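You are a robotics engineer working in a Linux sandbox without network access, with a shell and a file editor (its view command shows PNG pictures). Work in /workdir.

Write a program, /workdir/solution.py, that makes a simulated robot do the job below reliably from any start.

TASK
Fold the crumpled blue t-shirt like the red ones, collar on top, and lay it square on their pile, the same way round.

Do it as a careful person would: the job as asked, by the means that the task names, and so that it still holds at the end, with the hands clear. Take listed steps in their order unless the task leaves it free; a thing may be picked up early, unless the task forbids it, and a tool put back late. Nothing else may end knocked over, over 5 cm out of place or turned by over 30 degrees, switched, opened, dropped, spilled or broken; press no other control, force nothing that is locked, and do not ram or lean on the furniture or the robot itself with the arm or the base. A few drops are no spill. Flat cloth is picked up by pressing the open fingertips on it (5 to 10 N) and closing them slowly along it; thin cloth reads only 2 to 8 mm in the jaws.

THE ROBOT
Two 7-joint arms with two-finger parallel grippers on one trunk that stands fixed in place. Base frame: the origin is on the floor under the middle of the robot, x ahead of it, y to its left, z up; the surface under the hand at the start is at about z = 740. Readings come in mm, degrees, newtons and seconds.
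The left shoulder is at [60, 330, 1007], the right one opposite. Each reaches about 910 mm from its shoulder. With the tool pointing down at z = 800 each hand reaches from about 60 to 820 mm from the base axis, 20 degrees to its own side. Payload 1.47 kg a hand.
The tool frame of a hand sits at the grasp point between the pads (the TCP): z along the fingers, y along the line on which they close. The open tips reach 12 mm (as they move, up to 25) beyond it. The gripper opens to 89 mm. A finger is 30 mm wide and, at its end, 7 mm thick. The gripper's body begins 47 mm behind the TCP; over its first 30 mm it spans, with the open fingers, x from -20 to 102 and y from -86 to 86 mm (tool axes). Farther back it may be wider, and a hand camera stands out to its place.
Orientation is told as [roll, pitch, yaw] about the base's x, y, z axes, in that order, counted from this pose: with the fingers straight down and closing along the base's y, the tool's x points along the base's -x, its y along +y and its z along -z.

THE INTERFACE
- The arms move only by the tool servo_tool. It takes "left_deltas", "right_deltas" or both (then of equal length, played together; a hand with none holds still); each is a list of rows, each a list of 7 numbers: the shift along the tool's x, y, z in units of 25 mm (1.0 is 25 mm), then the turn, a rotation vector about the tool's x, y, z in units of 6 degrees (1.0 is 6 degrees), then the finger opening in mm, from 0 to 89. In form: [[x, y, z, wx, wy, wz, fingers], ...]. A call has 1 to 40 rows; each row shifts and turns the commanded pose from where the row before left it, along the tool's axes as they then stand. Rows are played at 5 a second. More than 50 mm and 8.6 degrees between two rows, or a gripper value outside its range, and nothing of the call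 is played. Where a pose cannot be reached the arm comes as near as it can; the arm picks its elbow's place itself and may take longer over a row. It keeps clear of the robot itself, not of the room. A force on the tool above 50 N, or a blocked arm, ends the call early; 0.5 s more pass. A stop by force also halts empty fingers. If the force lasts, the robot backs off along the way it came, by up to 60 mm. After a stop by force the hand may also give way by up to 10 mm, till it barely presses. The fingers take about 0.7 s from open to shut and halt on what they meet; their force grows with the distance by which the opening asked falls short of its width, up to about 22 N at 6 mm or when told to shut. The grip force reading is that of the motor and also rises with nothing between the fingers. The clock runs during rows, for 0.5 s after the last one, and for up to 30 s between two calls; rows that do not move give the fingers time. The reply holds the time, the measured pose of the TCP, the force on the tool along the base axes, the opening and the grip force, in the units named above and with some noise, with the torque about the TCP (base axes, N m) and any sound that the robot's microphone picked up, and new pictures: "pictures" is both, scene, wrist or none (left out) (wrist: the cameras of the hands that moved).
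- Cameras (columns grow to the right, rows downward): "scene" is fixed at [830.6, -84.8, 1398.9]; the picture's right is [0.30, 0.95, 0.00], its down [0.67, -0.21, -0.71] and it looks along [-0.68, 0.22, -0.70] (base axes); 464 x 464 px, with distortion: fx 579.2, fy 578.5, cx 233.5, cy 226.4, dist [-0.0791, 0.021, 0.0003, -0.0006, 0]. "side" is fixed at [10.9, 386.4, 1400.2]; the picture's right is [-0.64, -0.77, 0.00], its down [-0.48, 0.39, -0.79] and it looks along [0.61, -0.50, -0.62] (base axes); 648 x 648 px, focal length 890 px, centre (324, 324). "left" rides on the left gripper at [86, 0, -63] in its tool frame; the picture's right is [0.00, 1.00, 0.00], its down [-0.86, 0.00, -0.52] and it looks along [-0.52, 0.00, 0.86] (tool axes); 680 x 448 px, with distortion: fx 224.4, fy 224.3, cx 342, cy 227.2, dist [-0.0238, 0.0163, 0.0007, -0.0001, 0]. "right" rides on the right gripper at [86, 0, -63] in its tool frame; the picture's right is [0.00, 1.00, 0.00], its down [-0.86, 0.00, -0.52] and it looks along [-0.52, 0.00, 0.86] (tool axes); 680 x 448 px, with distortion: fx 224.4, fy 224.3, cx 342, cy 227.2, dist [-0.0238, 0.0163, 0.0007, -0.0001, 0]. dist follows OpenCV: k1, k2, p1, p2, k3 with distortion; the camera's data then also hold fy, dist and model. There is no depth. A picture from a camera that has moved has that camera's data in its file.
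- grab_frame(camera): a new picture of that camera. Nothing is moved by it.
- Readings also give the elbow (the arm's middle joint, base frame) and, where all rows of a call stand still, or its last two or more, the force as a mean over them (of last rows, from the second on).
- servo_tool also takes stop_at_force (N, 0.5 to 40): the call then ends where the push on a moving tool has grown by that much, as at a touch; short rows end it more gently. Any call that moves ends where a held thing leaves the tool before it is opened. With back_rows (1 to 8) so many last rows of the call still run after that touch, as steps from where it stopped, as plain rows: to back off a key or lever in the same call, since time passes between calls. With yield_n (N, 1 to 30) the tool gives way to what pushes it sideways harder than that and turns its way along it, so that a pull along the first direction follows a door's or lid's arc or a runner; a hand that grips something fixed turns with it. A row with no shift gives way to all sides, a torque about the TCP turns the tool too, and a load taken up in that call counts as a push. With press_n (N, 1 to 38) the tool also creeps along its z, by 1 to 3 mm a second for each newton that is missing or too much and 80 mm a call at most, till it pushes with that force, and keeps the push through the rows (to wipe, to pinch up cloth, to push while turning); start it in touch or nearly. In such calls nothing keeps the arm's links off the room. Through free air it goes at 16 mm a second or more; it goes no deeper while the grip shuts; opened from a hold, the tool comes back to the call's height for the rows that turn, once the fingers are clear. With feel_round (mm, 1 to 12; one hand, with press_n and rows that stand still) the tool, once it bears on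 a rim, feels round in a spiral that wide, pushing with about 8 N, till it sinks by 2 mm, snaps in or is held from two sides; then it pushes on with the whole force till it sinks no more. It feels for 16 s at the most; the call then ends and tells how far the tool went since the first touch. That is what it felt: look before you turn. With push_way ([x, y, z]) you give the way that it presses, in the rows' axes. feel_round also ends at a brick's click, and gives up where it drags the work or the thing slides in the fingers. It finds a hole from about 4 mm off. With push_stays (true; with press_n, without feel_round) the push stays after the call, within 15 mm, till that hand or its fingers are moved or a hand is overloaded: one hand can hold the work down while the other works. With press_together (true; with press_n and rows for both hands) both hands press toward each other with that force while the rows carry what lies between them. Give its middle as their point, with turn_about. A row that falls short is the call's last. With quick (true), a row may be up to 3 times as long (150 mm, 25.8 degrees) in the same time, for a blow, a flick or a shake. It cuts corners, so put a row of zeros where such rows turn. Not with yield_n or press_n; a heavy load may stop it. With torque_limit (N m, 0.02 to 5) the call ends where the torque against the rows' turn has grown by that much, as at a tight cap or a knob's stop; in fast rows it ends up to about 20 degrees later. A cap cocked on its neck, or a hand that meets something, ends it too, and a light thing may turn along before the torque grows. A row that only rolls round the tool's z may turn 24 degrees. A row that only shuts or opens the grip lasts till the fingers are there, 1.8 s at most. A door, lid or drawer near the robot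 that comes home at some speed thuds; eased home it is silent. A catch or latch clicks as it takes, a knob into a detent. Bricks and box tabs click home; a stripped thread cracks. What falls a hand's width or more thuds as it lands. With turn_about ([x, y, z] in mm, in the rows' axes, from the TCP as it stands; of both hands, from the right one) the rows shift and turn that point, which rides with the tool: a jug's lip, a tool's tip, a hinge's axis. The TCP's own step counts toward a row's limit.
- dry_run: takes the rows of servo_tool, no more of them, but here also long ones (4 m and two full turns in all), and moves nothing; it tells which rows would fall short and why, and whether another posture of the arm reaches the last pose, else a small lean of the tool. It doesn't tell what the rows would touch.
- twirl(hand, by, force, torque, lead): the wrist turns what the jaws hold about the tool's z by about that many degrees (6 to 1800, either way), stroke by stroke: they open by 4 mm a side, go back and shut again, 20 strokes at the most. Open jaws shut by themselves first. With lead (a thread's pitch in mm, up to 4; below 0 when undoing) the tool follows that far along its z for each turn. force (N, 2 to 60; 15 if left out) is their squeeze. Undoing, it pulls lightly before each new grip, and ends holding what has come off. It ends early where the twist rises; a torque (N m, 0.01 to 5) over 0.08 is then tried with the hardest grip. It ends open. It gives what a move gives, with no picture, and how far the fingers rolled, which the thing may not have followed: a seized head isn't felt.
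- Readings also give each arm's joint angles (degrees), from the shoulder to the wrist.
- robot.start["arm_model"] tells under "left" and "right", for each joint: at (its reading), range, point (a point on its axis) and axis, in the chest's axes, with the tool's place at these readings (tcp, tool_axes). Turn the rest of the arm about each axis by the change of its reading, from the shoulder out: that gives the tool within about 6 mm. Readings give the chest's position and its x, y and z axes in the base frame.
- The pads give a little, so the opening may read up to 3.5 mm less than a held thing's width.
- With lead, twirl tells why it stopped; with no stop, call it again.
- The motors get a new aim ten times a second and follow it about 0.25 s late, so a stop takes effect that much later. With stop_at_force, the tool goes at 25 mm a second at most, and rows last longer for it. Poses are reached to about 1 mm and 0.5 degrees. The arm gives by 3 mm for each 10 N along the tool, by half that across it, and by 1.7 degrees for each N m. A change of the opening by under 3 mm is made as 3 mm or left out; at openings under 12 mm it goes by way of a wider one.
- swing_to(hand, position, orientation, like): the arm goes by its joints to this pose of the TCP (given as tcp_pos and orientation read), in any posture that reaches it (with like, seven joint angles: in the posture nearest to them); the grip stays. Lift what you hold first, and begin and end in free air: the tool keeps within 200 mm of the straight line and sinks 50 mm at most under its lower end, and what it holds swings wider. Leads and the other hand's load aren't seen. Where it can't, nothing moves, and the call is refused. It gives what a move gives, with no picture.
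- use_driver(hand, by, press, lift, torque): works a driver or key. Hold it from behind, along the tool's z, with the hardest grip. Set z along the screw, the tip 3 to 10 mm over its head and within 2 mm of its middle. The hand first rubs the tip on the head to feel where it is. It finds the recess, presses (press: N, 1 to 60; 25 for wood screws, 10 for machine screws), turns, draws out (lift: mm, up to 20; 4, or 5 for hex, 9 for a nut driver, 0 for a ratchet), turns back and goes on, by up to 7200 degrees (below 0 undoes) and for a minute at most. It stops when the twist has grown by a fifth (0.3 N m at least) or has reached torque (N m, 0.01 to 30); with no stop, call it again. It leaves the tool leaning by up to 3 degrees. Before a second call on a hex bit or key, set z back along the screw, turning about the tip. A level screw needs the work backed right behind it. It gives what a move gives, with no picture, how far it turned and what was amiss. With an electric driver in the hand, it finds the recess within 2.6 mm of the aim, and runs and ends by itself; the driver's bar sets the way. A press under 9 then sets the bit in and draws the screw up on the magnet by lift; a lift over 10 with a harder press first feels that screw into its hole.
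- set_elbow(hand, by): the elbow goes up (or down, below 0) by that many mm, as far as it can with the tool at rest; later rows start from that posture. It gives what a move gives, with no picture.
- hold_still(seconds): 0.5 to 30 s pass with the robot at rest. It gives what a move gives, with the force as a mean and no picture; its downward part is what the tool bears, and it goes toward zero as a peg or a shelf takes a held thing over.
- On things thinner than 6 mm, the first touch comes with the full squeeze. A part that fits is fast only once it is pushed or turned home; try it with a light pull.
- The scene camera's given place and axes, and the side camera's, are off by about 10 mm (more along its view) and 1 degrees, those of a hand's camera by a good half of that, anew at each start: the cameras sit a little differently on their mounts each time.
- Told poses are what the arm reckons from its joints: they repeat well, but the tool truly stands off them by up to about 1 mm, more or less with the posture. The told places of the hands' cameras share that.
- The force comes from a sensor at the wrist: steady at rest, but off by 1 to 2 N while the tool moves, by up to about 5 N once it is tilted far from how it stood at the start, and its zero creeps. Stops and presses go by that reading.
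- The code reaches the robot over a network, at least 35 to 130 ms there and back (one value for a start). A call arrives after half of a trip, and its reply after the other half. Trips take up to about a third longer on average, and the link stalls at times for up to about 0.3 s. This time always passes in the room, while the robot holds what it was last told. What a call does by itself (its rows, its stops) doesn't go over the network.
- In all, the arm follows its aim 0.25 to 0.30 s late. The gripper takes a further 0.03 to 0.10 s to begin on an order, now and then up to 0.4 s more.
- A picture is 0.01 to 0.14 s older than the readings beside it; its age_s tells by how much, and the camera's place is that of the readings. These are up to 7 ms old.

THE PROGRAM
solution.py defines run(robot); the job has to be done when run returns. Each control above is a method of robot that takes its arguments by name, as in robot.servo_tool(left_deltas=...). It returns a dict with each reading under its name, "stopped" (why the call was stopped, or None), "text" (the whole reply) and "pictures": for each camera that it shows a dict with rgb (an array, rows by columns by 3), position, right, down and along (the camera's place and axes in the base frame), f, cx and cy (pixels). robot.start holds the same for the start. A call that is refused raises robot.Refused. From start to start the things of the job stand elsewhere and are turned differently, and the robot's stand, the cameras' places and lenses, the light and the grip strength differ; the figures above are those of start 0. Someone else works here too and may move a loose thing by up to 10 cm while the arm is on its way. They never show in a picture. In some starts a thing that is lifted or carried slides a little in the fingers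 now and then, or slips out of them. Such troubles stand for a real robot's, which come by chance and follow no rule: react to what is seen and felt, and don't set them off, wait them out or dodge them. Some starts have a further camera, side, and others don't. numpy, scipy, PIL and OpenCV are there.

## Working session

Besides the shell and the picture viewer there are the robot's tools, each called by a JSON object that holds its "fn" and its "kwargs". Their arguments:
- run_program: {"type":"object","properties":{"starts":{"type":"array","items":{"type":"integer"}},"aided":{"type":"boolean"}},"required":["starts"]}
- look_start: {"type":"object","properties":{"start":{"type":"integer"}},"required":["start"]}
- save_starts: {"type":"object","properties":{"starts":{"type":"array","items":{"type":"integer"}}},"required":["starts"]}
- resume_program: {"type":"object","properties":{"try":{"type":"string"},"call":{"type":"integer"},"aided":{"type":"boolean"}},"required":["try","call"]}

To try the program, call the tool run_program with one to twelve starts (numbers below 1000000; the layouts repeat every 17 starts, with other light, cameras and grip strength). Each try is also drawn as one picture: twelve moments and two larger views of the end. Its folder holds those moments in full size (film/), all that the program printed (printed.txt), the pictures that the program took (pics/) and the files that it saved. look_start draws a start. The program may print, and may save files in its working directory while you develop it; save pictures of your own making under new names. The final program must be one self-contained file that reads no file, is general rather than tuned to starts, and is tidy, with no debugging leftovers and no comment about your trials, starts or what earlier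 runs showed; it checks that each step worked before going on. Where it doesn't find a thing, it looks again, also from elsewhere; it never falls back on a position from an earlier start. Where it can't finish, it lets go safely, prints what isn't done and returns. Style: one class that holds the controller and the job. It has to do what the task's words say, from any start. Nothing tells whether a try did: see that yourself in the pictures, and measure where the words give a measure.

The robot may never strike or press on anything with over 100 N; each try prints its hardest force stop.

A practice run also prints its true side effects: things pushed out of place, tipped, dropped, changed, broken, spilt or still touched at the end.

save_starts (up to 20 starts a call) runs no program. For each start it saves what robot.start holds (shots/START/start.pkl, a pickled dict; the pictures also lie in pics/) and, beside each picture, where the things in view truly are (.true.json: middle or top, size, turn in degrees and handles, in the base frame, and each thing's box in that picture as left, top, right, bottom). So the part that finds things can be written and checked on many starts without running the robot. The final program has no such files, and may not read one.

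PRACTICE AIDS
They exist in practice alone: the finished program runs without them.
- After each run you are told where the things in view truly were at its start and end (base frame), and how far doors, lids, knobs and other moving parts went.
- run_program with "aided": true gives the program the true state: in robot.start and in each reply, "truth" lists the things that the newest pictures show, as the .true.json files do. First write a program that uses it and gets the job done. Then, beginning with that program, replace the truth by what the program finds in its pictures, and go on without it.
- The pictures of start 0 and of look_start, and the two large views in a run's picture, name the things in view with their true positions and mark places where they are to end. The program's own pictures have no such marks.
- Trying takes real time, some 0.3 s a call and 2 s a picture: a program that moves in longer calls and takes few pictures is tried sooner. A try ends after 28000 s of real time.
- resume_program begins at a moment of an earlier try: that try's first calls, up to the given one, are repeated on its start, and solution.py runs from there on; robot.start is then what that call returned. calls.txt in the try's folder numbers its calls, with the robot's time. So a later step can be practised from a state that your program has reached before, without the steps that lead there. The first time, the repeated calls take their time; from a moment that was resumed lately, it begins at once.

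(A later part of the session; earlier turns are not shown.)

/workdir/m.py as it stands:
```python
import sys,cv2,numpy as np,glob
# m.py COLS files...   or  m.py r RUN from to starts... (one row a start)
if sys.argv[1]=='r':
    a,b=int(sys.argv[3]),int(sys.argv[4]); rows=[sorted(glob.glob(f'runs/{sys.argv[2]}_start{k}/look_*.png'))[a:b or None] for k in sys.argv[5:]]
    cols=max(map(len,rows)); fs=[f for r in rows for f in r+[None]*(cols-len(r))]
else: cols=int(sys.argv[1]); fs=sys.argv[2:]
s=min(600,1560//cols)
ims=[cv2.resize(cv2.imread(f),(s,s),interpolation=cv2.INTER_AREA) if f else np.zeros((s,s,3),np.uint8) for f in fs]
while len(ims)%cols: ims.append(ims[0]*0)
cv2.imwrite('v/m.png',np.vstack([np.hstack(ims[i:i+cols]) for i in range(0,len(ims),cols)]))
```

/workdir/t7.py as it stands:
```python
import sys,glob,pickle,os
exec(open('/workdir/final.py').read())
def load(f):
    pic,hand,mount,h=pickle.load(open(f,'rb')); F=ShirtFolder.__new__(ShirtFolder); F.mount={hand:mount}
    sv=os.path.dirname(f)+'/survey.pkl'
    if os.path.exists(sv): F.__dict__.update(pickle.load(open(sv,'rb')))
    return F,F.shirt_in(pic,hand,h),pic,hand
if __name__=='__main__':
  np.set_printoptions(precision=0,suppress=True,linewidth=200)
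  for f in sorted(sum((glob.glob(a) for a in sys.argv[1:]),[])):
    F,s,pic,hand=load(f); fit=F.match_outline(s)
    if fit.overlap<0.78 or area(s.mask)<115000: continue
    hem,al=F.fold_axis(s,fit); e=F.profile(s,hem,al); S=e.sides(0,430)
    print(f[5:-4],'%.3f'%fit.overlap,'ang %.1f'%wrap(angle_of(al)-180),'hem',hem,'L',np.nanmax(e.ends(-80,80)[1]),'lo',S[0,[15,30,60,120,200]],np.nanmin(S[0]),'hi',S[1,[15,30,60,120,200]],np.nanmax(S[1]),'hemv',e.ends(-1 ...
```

```bash
cd /workdir; python3 - <<'E'
import cv2,numpy as np
fs=['runs/016_start354/side_a.png','runs/016_start354/side_b.png','runs/016_start373/side_a.png','runs/016_start240/side_a.png']
ims=[cv2.imread(f) for f in fs]
cv2.imwrite('v/m.png',np.vstack([np.hstack(ims[:2]),np.hstack(ims[2:])]))
E
cat runs/016_start354/log.txt | cut -c1-220
```

```text
1 t=3.0 re=4 n10 l 400,247,1025 o-0,0,-180 F0,0,0 w88.7| r 488,-504,1188 o-0,14,180 F0,-0,-1 w88.7| 
  J grab_frame 2 3,-25,9,132,4,73,10 | 30,-16,-45,96,-8,82,-14
  = print_in (centre=466,-442 angle=-84 area=3.52e+03)
  = pile_in (centre=524,-439 angle=3.11e-15 length=216 width=178)
  = edge_in 326
survey m:0 p:(centre=524,-439 angle=3.11e-15 length=216 width=178) t:326 f:1 c:356
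3 t=5.7 re=9 n5 l 400,369,1024 o-0,0,180 F0,0,-0 w88.7| r 546,-122,1188 o0,14,-180 F1,0,-0 w88.7| 
  J grab_frame 4 -3,-27,-3,133,-2,74,-5 | 43,3,-18,81,-5,83,25
  = shirt 4 (centre=598,-117 face_up=False whole=True) area 33920.0
   TRUTH [[623, -127, 741], [581, -74, 741], [555, -42, 745], [680, -186, 741], [588, -9, 741]] 0.24 813.0
  = match_outline (overlap=0.237 hem=382,-117 along=1,0)
  = lies_ready False
  = match_outline (overlap=0.237 hem=382,-117 along=1,0)
>> pinch [l:(edge=549,8.31 out=-0.373,0.928) r:(edge=707,-203 out=0.778,-0.628)] 
5 t=9.0 re=18 n6 l 549,8,842 o4,-0,-158 F0,-0,-0 w48.3| r 705,-203,840 o-4,-0,-129 F-0,0,-0 w47.9| 
  = find_edge 548,10.2
  = find_edge 710,-205
6 t=10.9 re=63 n6 l 549,9,766 o4,-0,-158 F-0,-0,3 w48.3| r 709,-205,766 o-4,0,-129 F0,-0,3 w47.9| 
7 t=11.7 re=78 n1 l 549,10,766 o4,-0,-158 F-0,-0,4 w48.3| r 709,-205,766 o-4,0,-129 F0,-0,3 w47.9| 
8 t=18.8 re=288 n6 l 559,-14,768 o4,0,-158 F0,0,7 w3.1| r 692,-190,769 o-3,0,-129 F-0,-1,6 w3.7| 
9 t=23.3 re=388 n15 l 512,91,1245 o0,6,152 F0,0,-0 w3.1| r 573,-94,1246 o-0,16,-156 F1,1,-1 w3.7| 
10 t=26.1 re=442 n33 l 496,132,1246 o0,6,152 F1,-2,-0 w3.1| r 588,-134,1246 o0,16,-155 F0,2,-0 w3.7| stopped in row 11 (right hand): the forc
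11 t=31.4 re=567 n18 l 422,364,905 o-0,-0,-175 F1,-0,0 w3.1| r 654,246,910 o0,34,-136 F0,2,-1 w3.7| 
12 t=33.0 re=597 n4 l 422,364,975 o0,0,-175 F0,-0,0 w40.1| r 654,246,979 o0,36,-136 F1,1,0 w39.4| 
13 t=36.1 re=602 n8 l 501,212,1188 o0,14,-180 F0,-0,0 w88.7| r 400,-370,1025 o-0,0,-180 F0,0,0 w88.7| 
  J grab_frame 14 -1,-12,15,97,-0,81,14 | 27,-31,-27,132,-14,76,6
  = shirt 14 (centre=549,254 face_up=False whole=True) area 77552.0
   TRUTH [[725, 119, 747], [507, 82, 742], [421, 324, 749], [709, 287, 741], [500, 384, 748]] 0.54 781.0
  = match_outline (overlap=0.542 hem=661,77.6 along=-0.465,0.885)
>> pinch [l:(edge=727,125 out=0.707,-0.707) r:(edge=498,90.2 out=-0.707,-0.707) 54] 
15 t=40.0 re=610 n9 l 727,126,840 o3,0,45 F0,-0,-0 w54.1| r 499,88,840 o-3,0,135 F0,0,-0 w54.1| 
  = find_edge 728,123
  = find_edge 494,85.9
16 t=42.7 re=630 n6 l 728,123,765 o3,-0,45 F0,0,2 w54.1| r 494,86,764 o-3,0,135 F0,0,0 w54.1| 
17 t=43.6 re=639 n1 l 728,123,765 o3,-0,45 F0,0,3 w54.1| r 494,86,764 o-3,0,135 F0,0,1 w54.1| 
18 t=44.4 re=646 n1 l 728,123,765 o3,-0,45 F0,0,3 w54.1| r 494,86,764 o-3,0,135 F0,0,3 w54.1| 
19 t=46.8 re=670 n6 l 711,141,768 o3,-0,45 F0,-0,8 w2.4| r 514,106,767 o-3,0,135 F-1,-1,9 w2.7| 
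20 t=52.5 re=731 n21 l 426,87,1235 o0,0,170 F0,0,-0 w2.4| r 427,-87,1235 o0,-0,-170 F-0,0,-0 w2.7| 
21 t=56.0 re=766 n16 l 426,146,1234 o0,0,170 F0,-2,-0 w2.4| r 427,-145,1234 o0,-0,-170 F-0,2,-0 w2.7| stopped in row 14 (right hand): the forc
22 t=62.0 re=836 n25 l 757,142,779 o-2,3,135 F-0,-0,0 w2.4| r 758,-140,779 o2,4,-135 F-0,1,0 w2.7| 
23 t=64.9 re=855 n6 l 788,177,850 o-6,8,134 F0,0,0 w30.3| r 789,-175,850 o5,9,-135 F0,0,-0 w29.6| 
24 t=67.7 re=858 n6 l 399,369,1024 o-0,0,-180 F0,0,0 w88.4| r 501,-3,1188 o-0,14,180 F0,1,-0 w88.7| 
  J grab_frame 25 -14,-27,6,133,3,74,-9 | 42,9,-2,72,-8,87,40
  = shirt 25 (centre=564,4.79 face_up=False whole=True) area 138212.0
   TRUTH [[774, 151, 750], [775, -150, 742], [427, -187, 748], [450, 224, 752], [360, 2, 742]] 0.93 773.0
  = match_outline (overlap=0.947 hem=780,-3.52 along=-0.999,0.0343)
  = fold_axis [779,1.53 -1,0.00175]
  = lies_ready True
  = match_outline (overlap=0.947 hem=780,-3.52 along=-0.999,0.0343)
  = fold_axis [779,1.53 -1,0.00175]
>> pinch [r:(edge=478,-197 out=-0.00175,-1) l:(edge=756,-154 out=-0.00175,-1)] 
26 t=71.8 re=869 n8 l 741,-149,848 o-4,40,149 F0,-0,0 w48.3| r 485,-196,846 o-4,16,179 F1,0,-0 w47.9| 
  = find_edge 478,-203
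  = find_edge 756,-156
27 t=74.5 re=903 n6 l 740,-150,769 o-4,40,148 F1,-0,3 w48.3| r 485,-202,768 o-4,16,179 F0,0,0 w47.9| 
28 t=75.4 re=920 n1 l 740,-150,769 o-4,40,148 F1,-0,3 w48.3| r 485,-202,768 o-4,16,179 F-1,0,4 w47.9| 
29 t=82.4 re=1083 n6 l 752,-129,770 o-4,40,148 F0,-1,4 w3.1| r 486,-178,770 o-4,16,180 F2,1,3 w3.1| 
30 t=85.8 re=1171 n9 l 743,-43,778 o17,47,157 F-0,-0,0 w2.7| r 466,-21,788 o-29,31,172 F2,1,-0 w3.1| 
31 t=87.3 re=1200 n4 l 710,-9,840 o17,47,157 F-0,-0,-1 w25.8| 
32 t=89.3 re=1235 n7 l 400,419,1026 o0,1,180 F-0,0,0 w88.7| 
33 t=92.0 re=1293 n8 r 472,3,777 o36,15,-175 F0,0,0 w2.7| 
34 t=93.7 re=1316 n5 r 457,36,851 o36,15,-175 F0,0,0 w25.8| 
35 t=96.4 re=1319 n6 l 508,1,1186 o-0,13,180 F0,-0,0 w88.7| r 400,-369,1025 o-0,0,-180 F0,0,-0 w88.7| 
  J swing_to 36 40,11,0,70,-9,89,39 | 136,32,-150,132,16,76,-22
  J swing_to 37 40,12,0,70,-9,89,40 | -6,-27,-0,133,-0,73,-7
  J grab_frame 38 40,12,0,70,-9,89,40 | -6,-27,-0,133,-0,73,-7
  = shirt 38 (centre=571,42.2 face_up=False whole=True) area 105752.0
   TRUTH [[775, 151, 750], [769, -31, 754], [454, -33, 769], [450, 224, 752], [362, -1, 742]] 0.72 773.0
>> pinch [l:(edge=469,226 out=0.00175,1) r:(edge=757,159 out=0.00175,1)] 
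39 t=108.3 re=1339 n8 l 478,225,844 o4,16,-180 F0,-0,0 w48.3| r 743,150,846 o4,40,-149 F1,1,-0 w47.9| 
  = find_edge 469,225
  = find_edge 757,156
40 t=111.0 re=1363 n6 l 477,225,768 o4,16,-180 F-0,-1,2 w48.3| r 741,149,769 o4,40,-149 F1,1,2 w47.9| 
41 t=111.8 re=1372 n1 l 477,225,768 o4,16,-180 F-1,-1,5 w48.3| r 741,149,769 o4,40,-149 F1,0,3 w47.9| 
42 t=118.9 re=1457 n6 l 476,200,770 o4,16,-180 F0,0,4 w2.7| r 754,128,770 o5,40,-148 F1,1,4 w4.1| 
43 t=122.5 re=1501 n10 l 456,1,796 o29,31,-172 F0,-0,0 w2.7| r 744,45,778 o-17,47,-157 F1,1,-0 w3.7| 
44 t=124.1 re=1515 n4 r 711,13,843 o-17,47,-157 F1,2,-1 w25.5| 
45 t=127.0 re=1540 n7 r 400,-422,1024 o0,-0,-180 F0,0,-0 w88.7| 
46 t=129.6 re=1569 n8 l 462,-24,785 o-36,15,175 F0,0,0 w2.7| 
47 t=131.3 re=1582 n5 l 448,-58,857 o-36,15,175 F0,0,-0 w25.5| 
48 t=133.6 re=1590 n4 l 506,-2,1186 o0,14,-180 F0,-0,0 w88.4| r 400,-370,1025 o0,-0,-180 F-0,0,-0 w88.7| 
  J swing_to 49 95,28,-82,70,24,91,22 | -6,-26,-0,132,-0,74,-6
  J grab_frame 50 95,28,-82,70,24,91,22 | -6,-26,-0,132,-0,74,-6
  = shirt 50 (centre=570,1.98 face_up=False whole=True) area 73624.0
   TRUTH [[775, 63, 768], [769, -31, 754], [452, -31, 766], [446, -4, 781], [363, 1, 742]] 0.51 781.0
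  = strip_frame [785,2.72 -1,-0.0016]
>> pinch [l:(edge=364,70 out=-1,-0.0016) r:(edge=362,-66 out=-1,-0.0016)] s:False
51 t=141.2 re=1601 n7 l 371,70,843 o4,-4,-90 F-0,-0,-0 w48.3| r 368,-63,842 o-4,-4,90 F-0,0,-0 w47.6| 
  = find_edge 364,70
  = find_edge 359,-66
52 t=143.1 re=1611 n6 l 371,68,767 o4,-4,-90 F0,0,2 w49.0| r 366,-64,766 o-4,-4,90 F-1,1,2 w47.6| 
53 t=143.9 re=1619 n1 l 371,68,766 o4,-4,-90 F-0,0,4 w49.0| r 366,-64,766 o-4,-4,90 F-1,-1,6 w47.9| 
54 t=146.5 re=1653 n6 l 395,68,770 o4,-4,-90 F-0,0,5 w3.1| r 391,-63,769 o-4,-4,90 F0,0,6 w4.1| 
55 t=151.2 re=1706 n16 l 488,74,913 o0,-8,-90 F-0,-1,-0 w3.1| r 489,-69,916 o-0,-8,90 F-0,1,-0 w3.7| 
  = find_edge 641,2.49
  = find_edge 648,2.5
56 t=153.6 re=1729 n8 l 648,74,783 o-0,-8,-90 F-0,-1,1 w3.1| r 655,-69,783 o0,-8,90 F-1,1,0 w3.7| 
57 t=155.6 re=1741 n6 l 708,74,853 o-0,-8,-90 F0,-0,0 w29.9| r 715,-69,853 o0,-8,90 F0,0,-0 w29.6| 
>> lay_on_pile [464,2.21 1,0.0016] 
58 t=158.1 re=1744 n6 l 517,2,1188 o0,14,180 F-0,-1,-0 w88.7| r 401,-372,1024 o0,0,180 F-0,-0,0 w88.4| 
  J swing_to 59 89,26,-74,67,20,90,23 | -7,-27,0,133,-0,73,-7
  J grab_frame 60 89,26,-74,67,20,90,23 | -7,-27,0,133,-0,73,-7
  = shirt 60 (centre=574,3.39 face_up=True whole=True) area 39456.0
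   TRUTH [[644, 55, 751], [633, -26, 748], [596, -30, 749], [540, 50, 749], [678, 7, 742]] 0.28 780.0
  = strip_frame [467,3.68 1,0.00257]
>> pinch [l:(edge=612,98 out=-0.00257,1) r:(edge=613,-91 out=0.00257,-1)] w:64 s:False
61 t=163.6 re=1753 n5 l 614,100,848 o13,0,-179 F1,1,1 w63.9| r 615,-88,849 o-13,-0,-180 F1,-0,1 w63.6| 
  = find_edge 612,98
  = find_edge 613,-95
62 t=165.5 re=1762 n6 l 610,90,768 o13,0,180 F0,-0,2 w63.9| r 611,-91,769 o-14,0,-180 F0,1,1 w63.6| 
63 t=166.3 re=1786 n1 l 610,90,768 o13,0,180 F-1,-0,4 w64.3| r 611,-91,768 o-14,0,-180 F-1,0,3 w63.9| 
64 t=167.2 re=1802 n1 l 610,90,768 o13,0,180 F-1,0,4 w64.3| r 611,-92,768 o-14,-0,-180 F-2,-1,5 w63.9| 
65 t=169.4 re=1860 n6 l 613,58,774 o14,0,180 F0,-0,15 w8.8| r 614,-60,771 o-14,0,-180 F-1,-1,11 w7.1| 
66 t=172.3 re=1934 n11 l 492,71,1031 o30,8,-178 F0,-1,-0 w6.8| r 493,-73,1030 o-30,8,178 F0,1,-1 w6.8| 
67 t=175.2 re=1971 n11 l 344,-374,1034 o31,13,-176 F1,-1,-0 w6.8| r 345,-519,1032 o-31,13,176 F1,1,-0 w6.8| 
  = print_in (centre=469,-441 angle=-86.6 area=3.33e+03)
  = pile_in (centre=515,-440 angle=3.27 length=196 width=184)
  = print_in (centre=462,-445 angle=-85.9 area=3.32e+03)
  = pile_in (centre=513,-441 angle=4.44e-15 length=202 width=178)
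68 t=179.2 re=2027 n11 l 552,-370,821 o44,16,-174 F0,-1,0 w6.8| r 557,-517,820 o-30,8,178 F0,1,-0 w6.8| 
69 t=181.7 re=2040 n5 l 553,-314,879 o44,16,-174 F0,-1,-0 w23.5| r 557,-573,880 o-30,8,178 F0,1,-0 w23.5| 
70 t=184.8 re=2042 n8 l 400,369,1024 o0,0,-180 F0,0,-0 w88.4| r 469,-441,1187 o-0,14,180 F0,1,-0 w88.7| 
  J grab_frame 71 32,-32,-30,132,-16,76,9 | -15,-18,-2,103,4,82,-17
  = shirt 71 (centre=519,-443 face_up=True whole=True) area 39428.0
   TRUTH [[594, -397, 792], [584, -471, 790], [541, -474, 791], [491, -399, 790], [628, -437, 783]] 0.28 820.0
72 t=187.3 re=2046 n8 l 525,-217,824 o0,-25,-90 F0,-1,2 w88.7| r 484,-560,1064 o0,0,180 F-0,0,0 w88.7| 
  J grab_frame 73 50,47,-5,79,33,40,114 | -19,0,-9,100,0,79,-28
   SIDE a 0.28 820.0 [[417.0, -358.0, 799.0], [426.0, -543.0, 801.0], [624.0, -538.0, 803.0], [613.0, -350.0, 792.0]]
74 t=190.5 re=2050 n8 l 400,372,1021 o-0,-0,-180 F0,-0,0 w88.4| r 439,-479,861 o-0,-0,180 F-0,0,-0 w29.6| 
75 t=195.7 re=2073 n19 r 548,-438,859 o-0,0,180 F0,0,0 w29.6| 
76 t=198.2 re=2077 n9 l 523,-216,821 o0,-26,-90 F0,-1,2 w88.7| r 484,-558,1064 o0,0,180 F-0,0,0 w88.4| 
  J grab_frame 77 50,46,-6,80,34,40,112 | -22,0,-6,100,0,79,-28
   SIDE b 0.28 815.0 [[423.0, -351.0, 804.0], [425.0, -543.0, 801.0], [624.0, -537.0, 803.0], [613.0, -351.0, 791.0]]
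```

View /workdir/v/m.png

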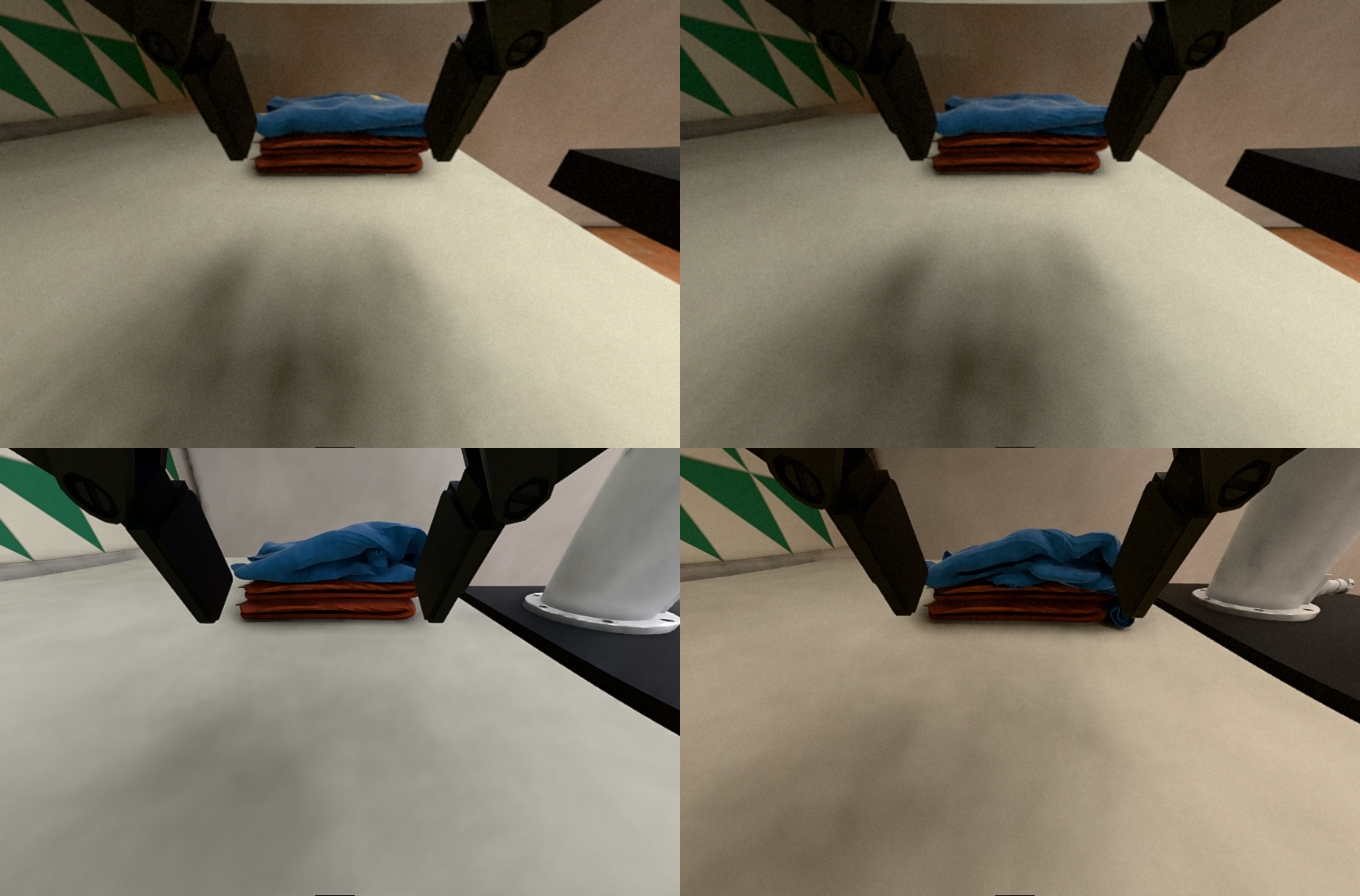

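View /workdir/runs/016_start354/film.png

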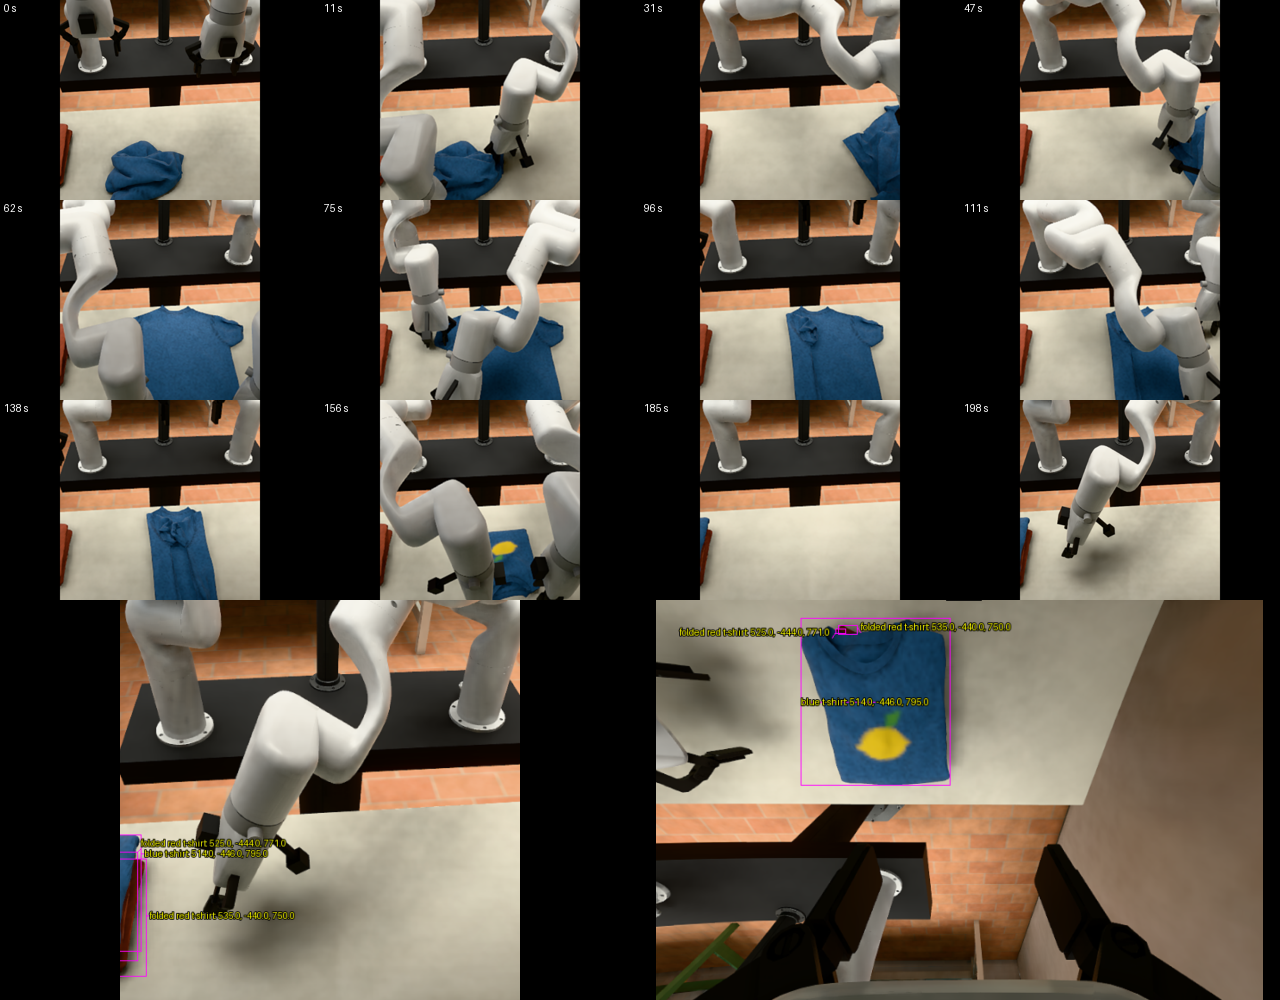

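```bash
cd /workdir; python3 m.py r 016 1 6 204 259 277 338 384 295; python3 t7.py 'runs/016_start*/look_*.pkl' | cut -c1-200
```

```text
016_start204/look_025 0.906 ang 1.9 hem [711.  89.] L 420.0 lo [-154. -155. -156. -158. -157.] -209.0 hi [159. 162. 161. 159. 155.] 180.0 hemv [-12.  -4.   3.   1. -10.]
016_start204/look_038 0.907 ang 0.8 hem [730.  78.] L 435.0 lo [-146. -155. -157. -158. -159.] -209.0 hi [137. 146. 156. 159. 154.] 168.0 hemv [ 3.  1.  0.  5. 13.]
016_start222/look_026 0.929 ang -1.1 hem [786.  24.] L 436.0 lo [-154. -150. -151. -156. -154.] -187.0 hi [163. 163. 160. 155. 155.] 215.0 hemv [-10.  -1.   0.   0.   0.]
016_start240/look_025 0.940 ang -0.7 hem [721.  23.] L 433.0 lo [-155. -151. -155. -156. -159.] -210.0 hi [156. 160. 158. 157. 156.] 203.0 hemv [-4. -2.  1.  0. -3.]
016_start259/look_025 0.897 ang 0.2 hem [704.  -2.] L 415.0 lo [-158. -152. -144. -153. -161.] -209.0 hi [151. 151. 151. 153. 154.] 194.0 hemv [ -9.   0.   2.  -6. -16.]
016_start259/look_037 0.882 ang 1.4 hem [725.   8.] L 431.0 lo [-144. -147. -136. -149. -159.] -205.0 hi [127. 142. 147. 150. 150.] 193.0 hemv [13.  3. -1.  1. 18.]
016_start277/look_025 0.886 ang 4.0 hem [706. 135.] L 420.0 lo [-153. -150. -152. -156. -157.] -181.0 hi [161. 160. 160. 155. 154.] 184.0 hemv [-18. -10.   1.  -1.  -9.]
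016_start277/look_036 0.846 ang 1.9 hem [718. 133.] L 438.0 lo [-127. -132. -127. -137. -148.] -187.0 hi [109. 140. 146. 138. 139.] 173.0 hemv [98. -3. -1.  2. 18.]
016_start295/look_024 0.908 ang -3.1 hem [720.  35.] L 429.0 lo [-144. -140. -145. -150. -153.] -194.0 hi [151. 155. 154. 150. 144.] 208.0 hemv [ 3.  0.  4. -2. -2.]
016_start295/look_035 0.866 ang 1.6 hem [729.  34.] L 441.0 lo [-123. -133. -136. -144. -150.] -192.0 hi [137. 142. 148. 147. 143.] 177.0 hemv [41.  0.  0.  0. 13.]
016_start313/look_025 0.893 ang -1.6 hem [728.   1.] L 426.0 lo [-147. -150. -151. -156. -157.] -191.0 hi [160. 161. 158. 155. 152.] 187.0 hemv [10.  4.  0. -2. -4.]
016_start338/look_025 0.878 ang 0.6 hem [720.  76.] L 429.0 lo [-152. -143. -145. -147. -154.] -180.0 hi [145. 142. 144. 148. 147.] 194.0 hemv [-18.  -1.   2.  -2.  -9.]
016_start338/look_037 0.900 ang -0.6 hem [727.  76.] L 437.0 lo [-135. -141. -146. -152. -155.] -183.0 hi [140. 146. 149. 151. 154.] 186.0 hemv [15. -1.  2.  0. 12.]
016_start354/look_025 0.947 ang -0.1 hem [779.   2.] L 437.0 lo [-155. -155. -151. -153. -158.] -228.0 hi [156. 156. 154. 154. 154.] 199.0 hemv [-4. -4.  0.  2.  4.]
016_start373/look_025 0.922 ang -1.4 hem [717.  -6.] L 434.0 lo [-160. -158. -145. -150. -159.] -206.0 hi [153. 155. 153. 152. 150.] 227.0 hemv [-3. -4.  0.  2.  3.]
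016_start384/look_033 0.804 ang -5.1 hem [720.  53.] L 429.0 lo [-126. -133. -130. -131. -132.] -155.0 hi [118. 119. 124. 129. 138.] 185.0 hemv [ 32.   0.   1.  -4. 159.]
```

View /workdir/v/m.png

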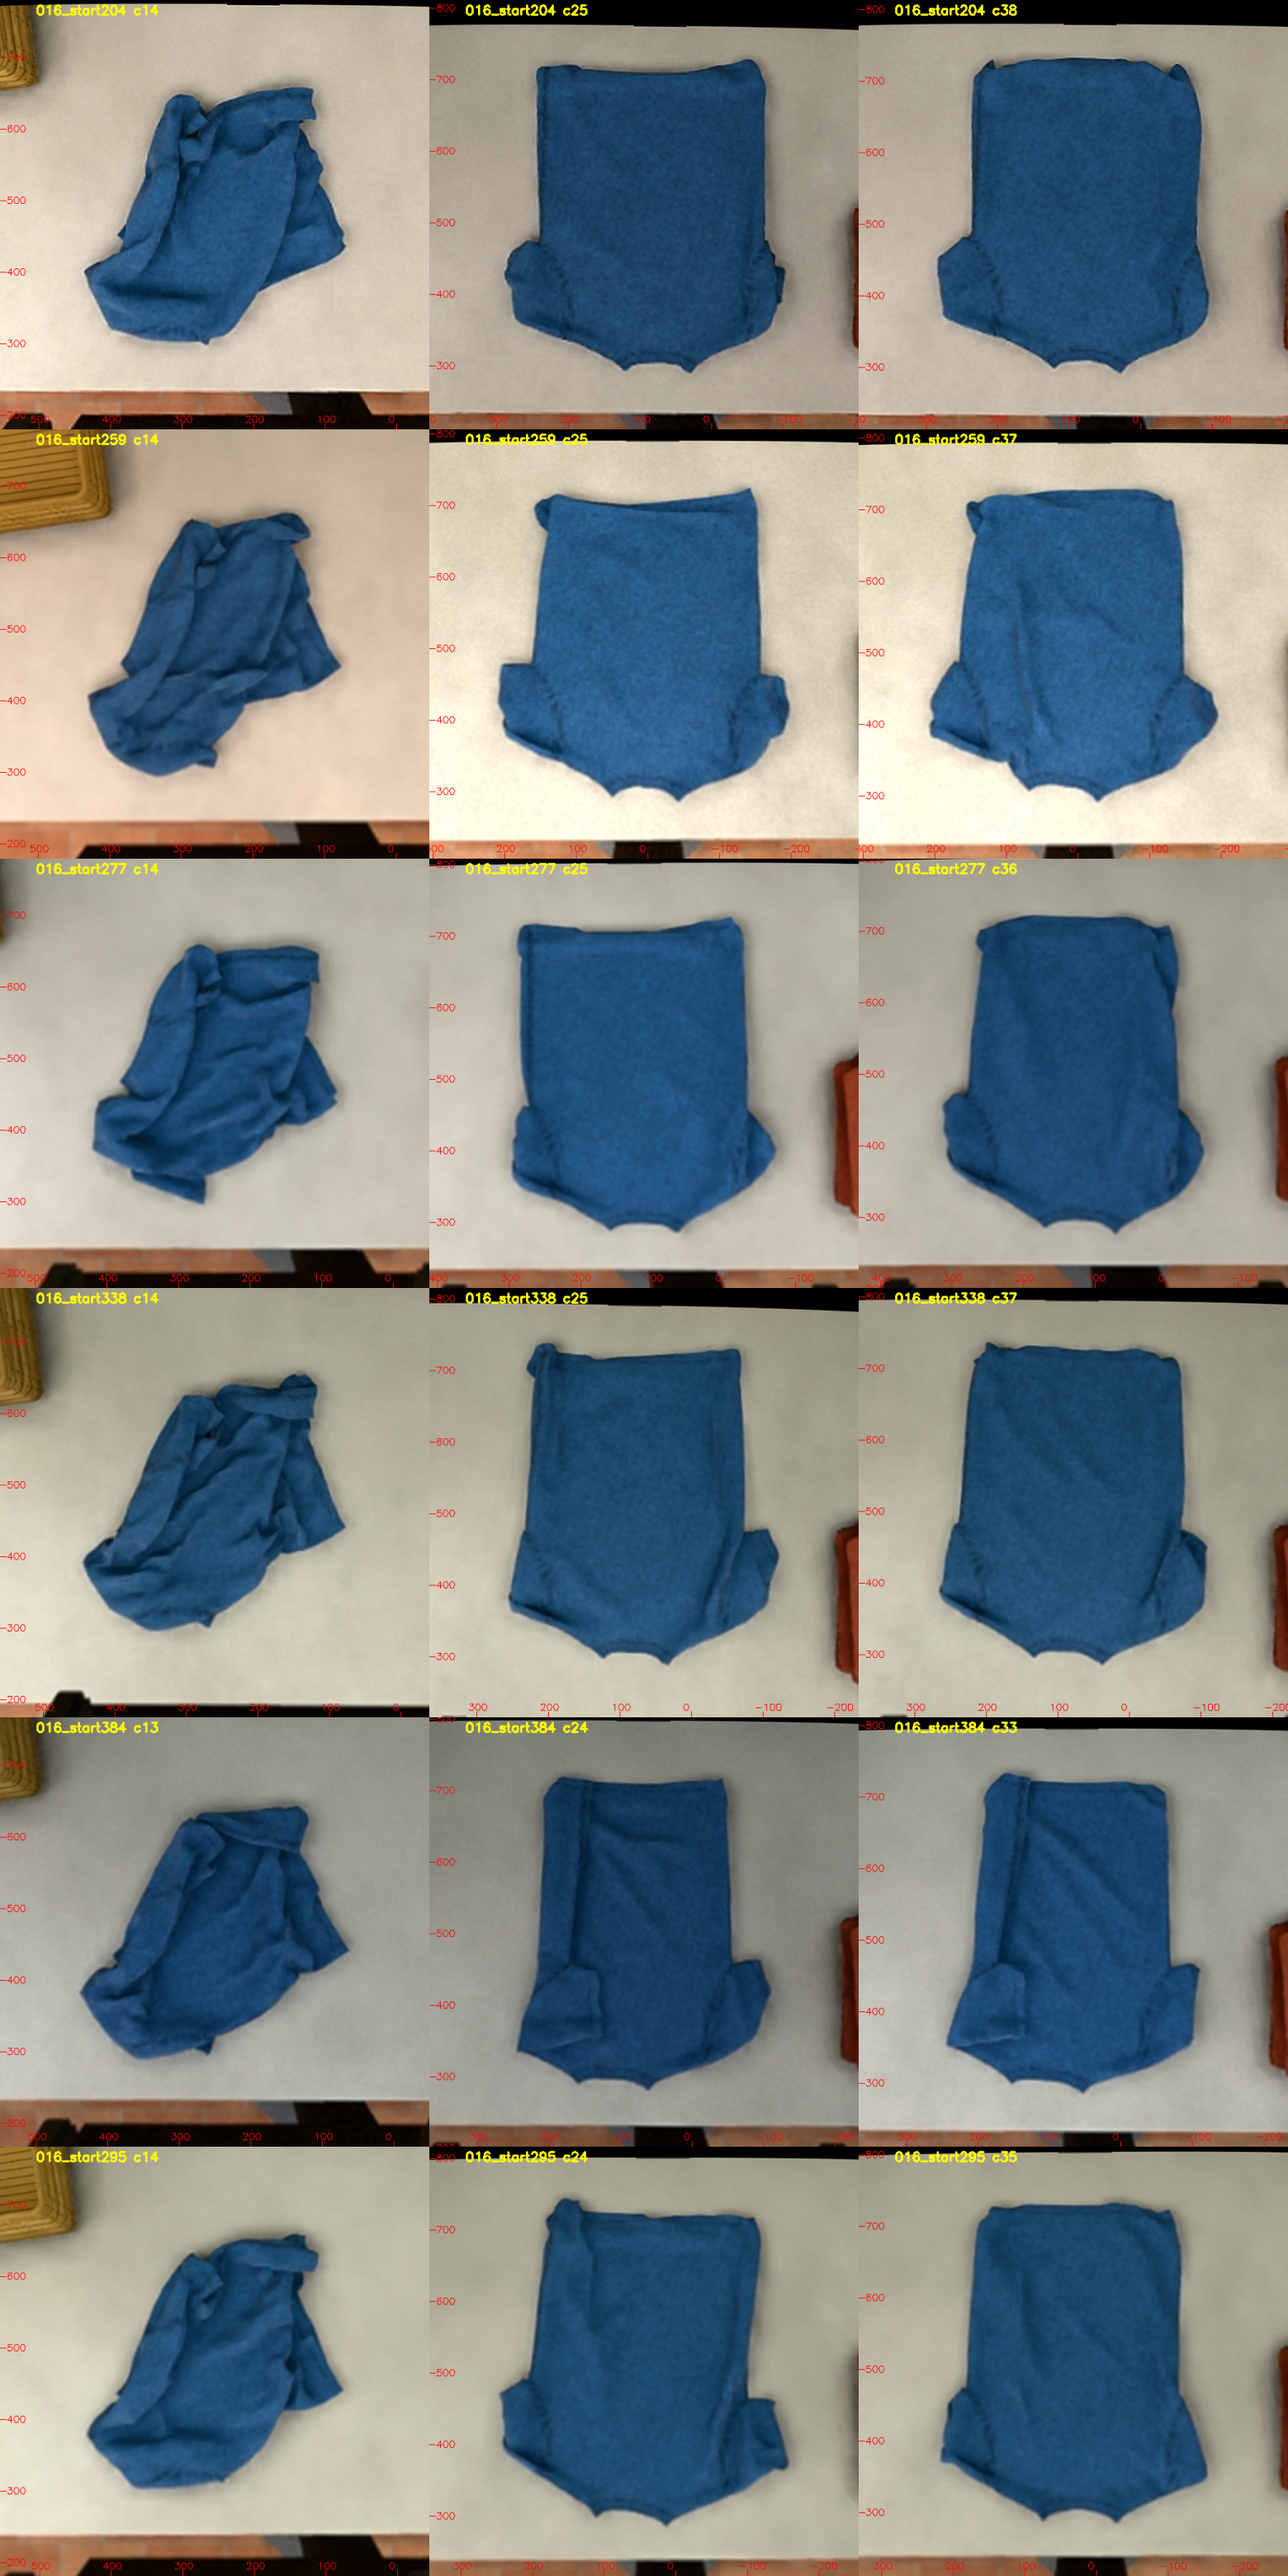

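```bash
cd /workdir; python3 m.py r 016 3 7 240 354 373; cp v/m.png v/m1.png; grep -n "^[0-9]" runs/016_start240/log.txt | tail -32 | cut -c1-150; ls runs/016_start240/*.jpg | tail -30 | tr '\n' ' '
```

```text
73:40 t=104.8 re=1372 n6 l 460,208,769 o4,16,180 F0,-0,4 w2.8| r 700,155,769 o4,28,-150 F-1,2,4 w3.5| 
74:41 t=107.3 re=1416 n9 l 438,41,795 o29,31,-173 F-0,0,-0 w2.8| r 690,64,780 o-21,38,-158 F-1,0,0 w3.2| 
75:42 t=108.9 re=1438 n4 r 666,31,849 o-21,38,-158 F-0,0,-0 w26.5| 
76:43 t=110.9 re=1461 n7 r 400,-390,1023 o-0,1,-180 F0,0,1 w88.8| 
77:44 t=113.1 re=1491 n8 l 445,17,785 o-36,15,174 F-0,0,-1 w2.5| 
78:45 t=114.8 re=1505 n5 l 428,-18,856 o-36,15,174 F-0,-0,-0 w25.5| 
79:46 t=116.2 re=1507 n4 l 449,25,1188 o0,14,180 F-1,-1,-0 w88.8| r 400,-341,1024 o0,-0,-180 F-0,-1,0 w88.8| 
86:49 t=122.1 re=1517 n7 l 318,98,841 o4,-4,-92 F0,-0,0 w48.0| r 306,-35,841 o-4,-3,88 F-0,0,-1 w48.5| 
89:50 t=124.0 re=1527 n6 l 311,96,766 o4,-4,-92 F0,0,1 w48.0| r 297,-34,766 o-4,-4,88 F-0,0,1 w48.5| 
90:51 t=124.8 re=1534 n1 l 311,96,766 o4,-4,-92 F-0,-0,3 w48.0| r 297,-34,766 o-3,-4,88 F-1,-1,7 w48.8| 
91:52 t=125.6 re=1539 n1 l 312,96,766 o4,-4,-92 F-1,0,5 w48.0| r 297,-34,766 o-3,-4,88 F-1,-2,8 w48.8| 
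92:53 t=132.6 re=1623 n6 l 336,95,768 o4,-4,-92 F0,-0,5 w3.5| r 323,-34,768 o-4,-4,88 F0,0,4 w2.8| 
93:54 t=137.4 re=1669 n14 l 496,96,916 o0,-8,-92 F0,-2,-0 w3.2| r 494,-46,922 o0,-8,88 F0,2,-0 w2.5| 
96:55 t=139.7 re=1688 n8 l 661,90,783 o0,-8,-92 F0,-2,0 w3.2| r 668,-52,785 o0,-8,88 F0,2,1 w2.8| 
97:56 t=141.7 re=1700 n6 l 721,88,854 o0,-8,-92 F0,-0,0 w30.0| r 726,-55,854 o-2,-9,88 F0,0,0 w29.5| 
99:57 t=144.6 re=1702 n6 l 525,23,1187 o-0,14,180 F-0,0,-0 w88.8| r 400,-340,1025 o0,-0,-180 F-0,-0,0 w88.5| 
106:60 t=150.4 re=1715 n5 l 628,118,846 o13,-0,-179 F1,2,0 w63.5| r 629,-94,849 o-13,-0,-180 F0,-1,1 w63.5| 
109:61 t=153.1 re=1748 n6 l 624,108,771 o13,0,180 F0,0,-0 w63.5| r 626,-96,770 o-13,0,-180 F-0,0,0 w63.5| 
110:62 t=154.1 re=1761 n1 l 623,108,770 o13,0,180 F0,0,-0 w63.5| r 626,-96,768 o-13,0,-180 F-1,-0,2 w63.5| 
111:63 t=154.9 re=1770 n1 l 623,108,769 o13,0,180 F0,0,-0 w63.5| r 626,-96,767 o-13,0,-180 F-0,-0,2 w63.5| 
112:64 t=155.7 re=1784 n1 l 623,108,768 o13,0,180 F-1,0,3 w64.0| r 626,-96,767 o-13,0,-180 F-1,-1,4 w64.0| 
113:65 t=156.8 re=1809 n1 l 623,107,768 o13,0,180 F-0,1,3 w64.0| r 627,-97,767 o-13,0,-180 F-2,-2,6 w64.5| 
114:66 t=159.2 re=1866 n6 l 626,75,769 o14,1,180 F0,1,10 w7.2| r 629,-64,769 o-14,1,180 F-0,-1,11 w4.0| 
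115:67 t=162.2 re=1908 n11 l 502,89,1034 o30,8,-178 F-0,0,-1 w6.5| r 506,-77,1032 o-30,8,178 F-0,0,-0 w3.5| 
116:68 t=165.6 re=1940 n10 l 245,-261,1035 o31,13,-176 F0,-0,-1 w6.8| r 245,-432,1032 o-31,13,176 F0,0,-0 w3.5| 
121:69 t=169.7 re=1989 n11 l 408,-264,821 o30,8,-178 F0,0,0 w6.5| r 409,-433,820 o-30,8,178 F-0,0,-0 w3.5| 
122:70 t=172.1 re=2004 n5 l 407,-209,881 o30,8,-178 F-0,0,-0 w23.5| r 410,-487,879 o-30,8,178 F0,0,-0 w23.5| 
123:71 t=175.0 re=2007 n7 l 401,400,1025 o0,0,180 F-0,0,-0 w88.5| r 319,-342,1188 o0,14,180 F0,-0,0 w88.8| 
128:74 t=184.0 re=2019 n7 l 375,-118,818 o-0,-25,-90 F-0,-0,0 w88.5| r 336,-462,1064 o0,0,-180 F0,-0,-0 w88.8| 
131:76 t=186.2 re=2022 n7 l 400,400,1027 o0,0,-180 F0,-0,0 w88.5| r 290,-382,860 o0,-0,-180 F0,-0,-0 w29.5| 
132:77 t=190.6 re=2047 n19 r 400,-342,859 o-0,0,-180 F-0,0,-0 w29.5| 
133:78 t=193.0 re=2049 n8 l 373,-115,815 o-0,-25,-90 F1,0,0 w88.5| r 335,-461,1065 o0,0,180 F0,0,-0 w88.5| 
runs/016_start240/c029_le.jpg runs/016_start240/c029_ri.jpg runs/016_start240/c030_le.jpg runs/016_start240/c030_ri.jpg runs/016_start240/c033_ri.jpg runs/016_start240/c037_le.jpg runs/016_start240/c037_ri.jpg runs/016_start240/c040_le.jpg runs/016_start240/c040_ri.jpg runs/016_start240/c041_le.jpg runs/016_start240/c041_ri.jpg runs/016_start240/c044_le.jpg runs/016_start240/c049_le.jpg runs/016_start240/c049_ri.jpg runs/016_start240/c053_le.jpg runs/016_start240/c053_ri.jpg runs/016_start240/c054_le.jpg runs/016_start240/c054_ri.jpg runs/016_start240/c055_le.jpg runs/016_start240/c055_ri.jpg runs/016_start240/c060_le.jpg runs/016_start240/c060_ri.jpg runs/016_start240/c066_le.jpg runs/016_start240/c066_ri.jpg runs/016_start240/c067_le.jpg runs/016_start240/c067_ri.jpg runs/016_start240/c068_le.jpg runs/016_start240/c068_ri.jpg runs/016_start240/c069_le.jpg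 runs/016_start240/c069_ri.jpg 
```

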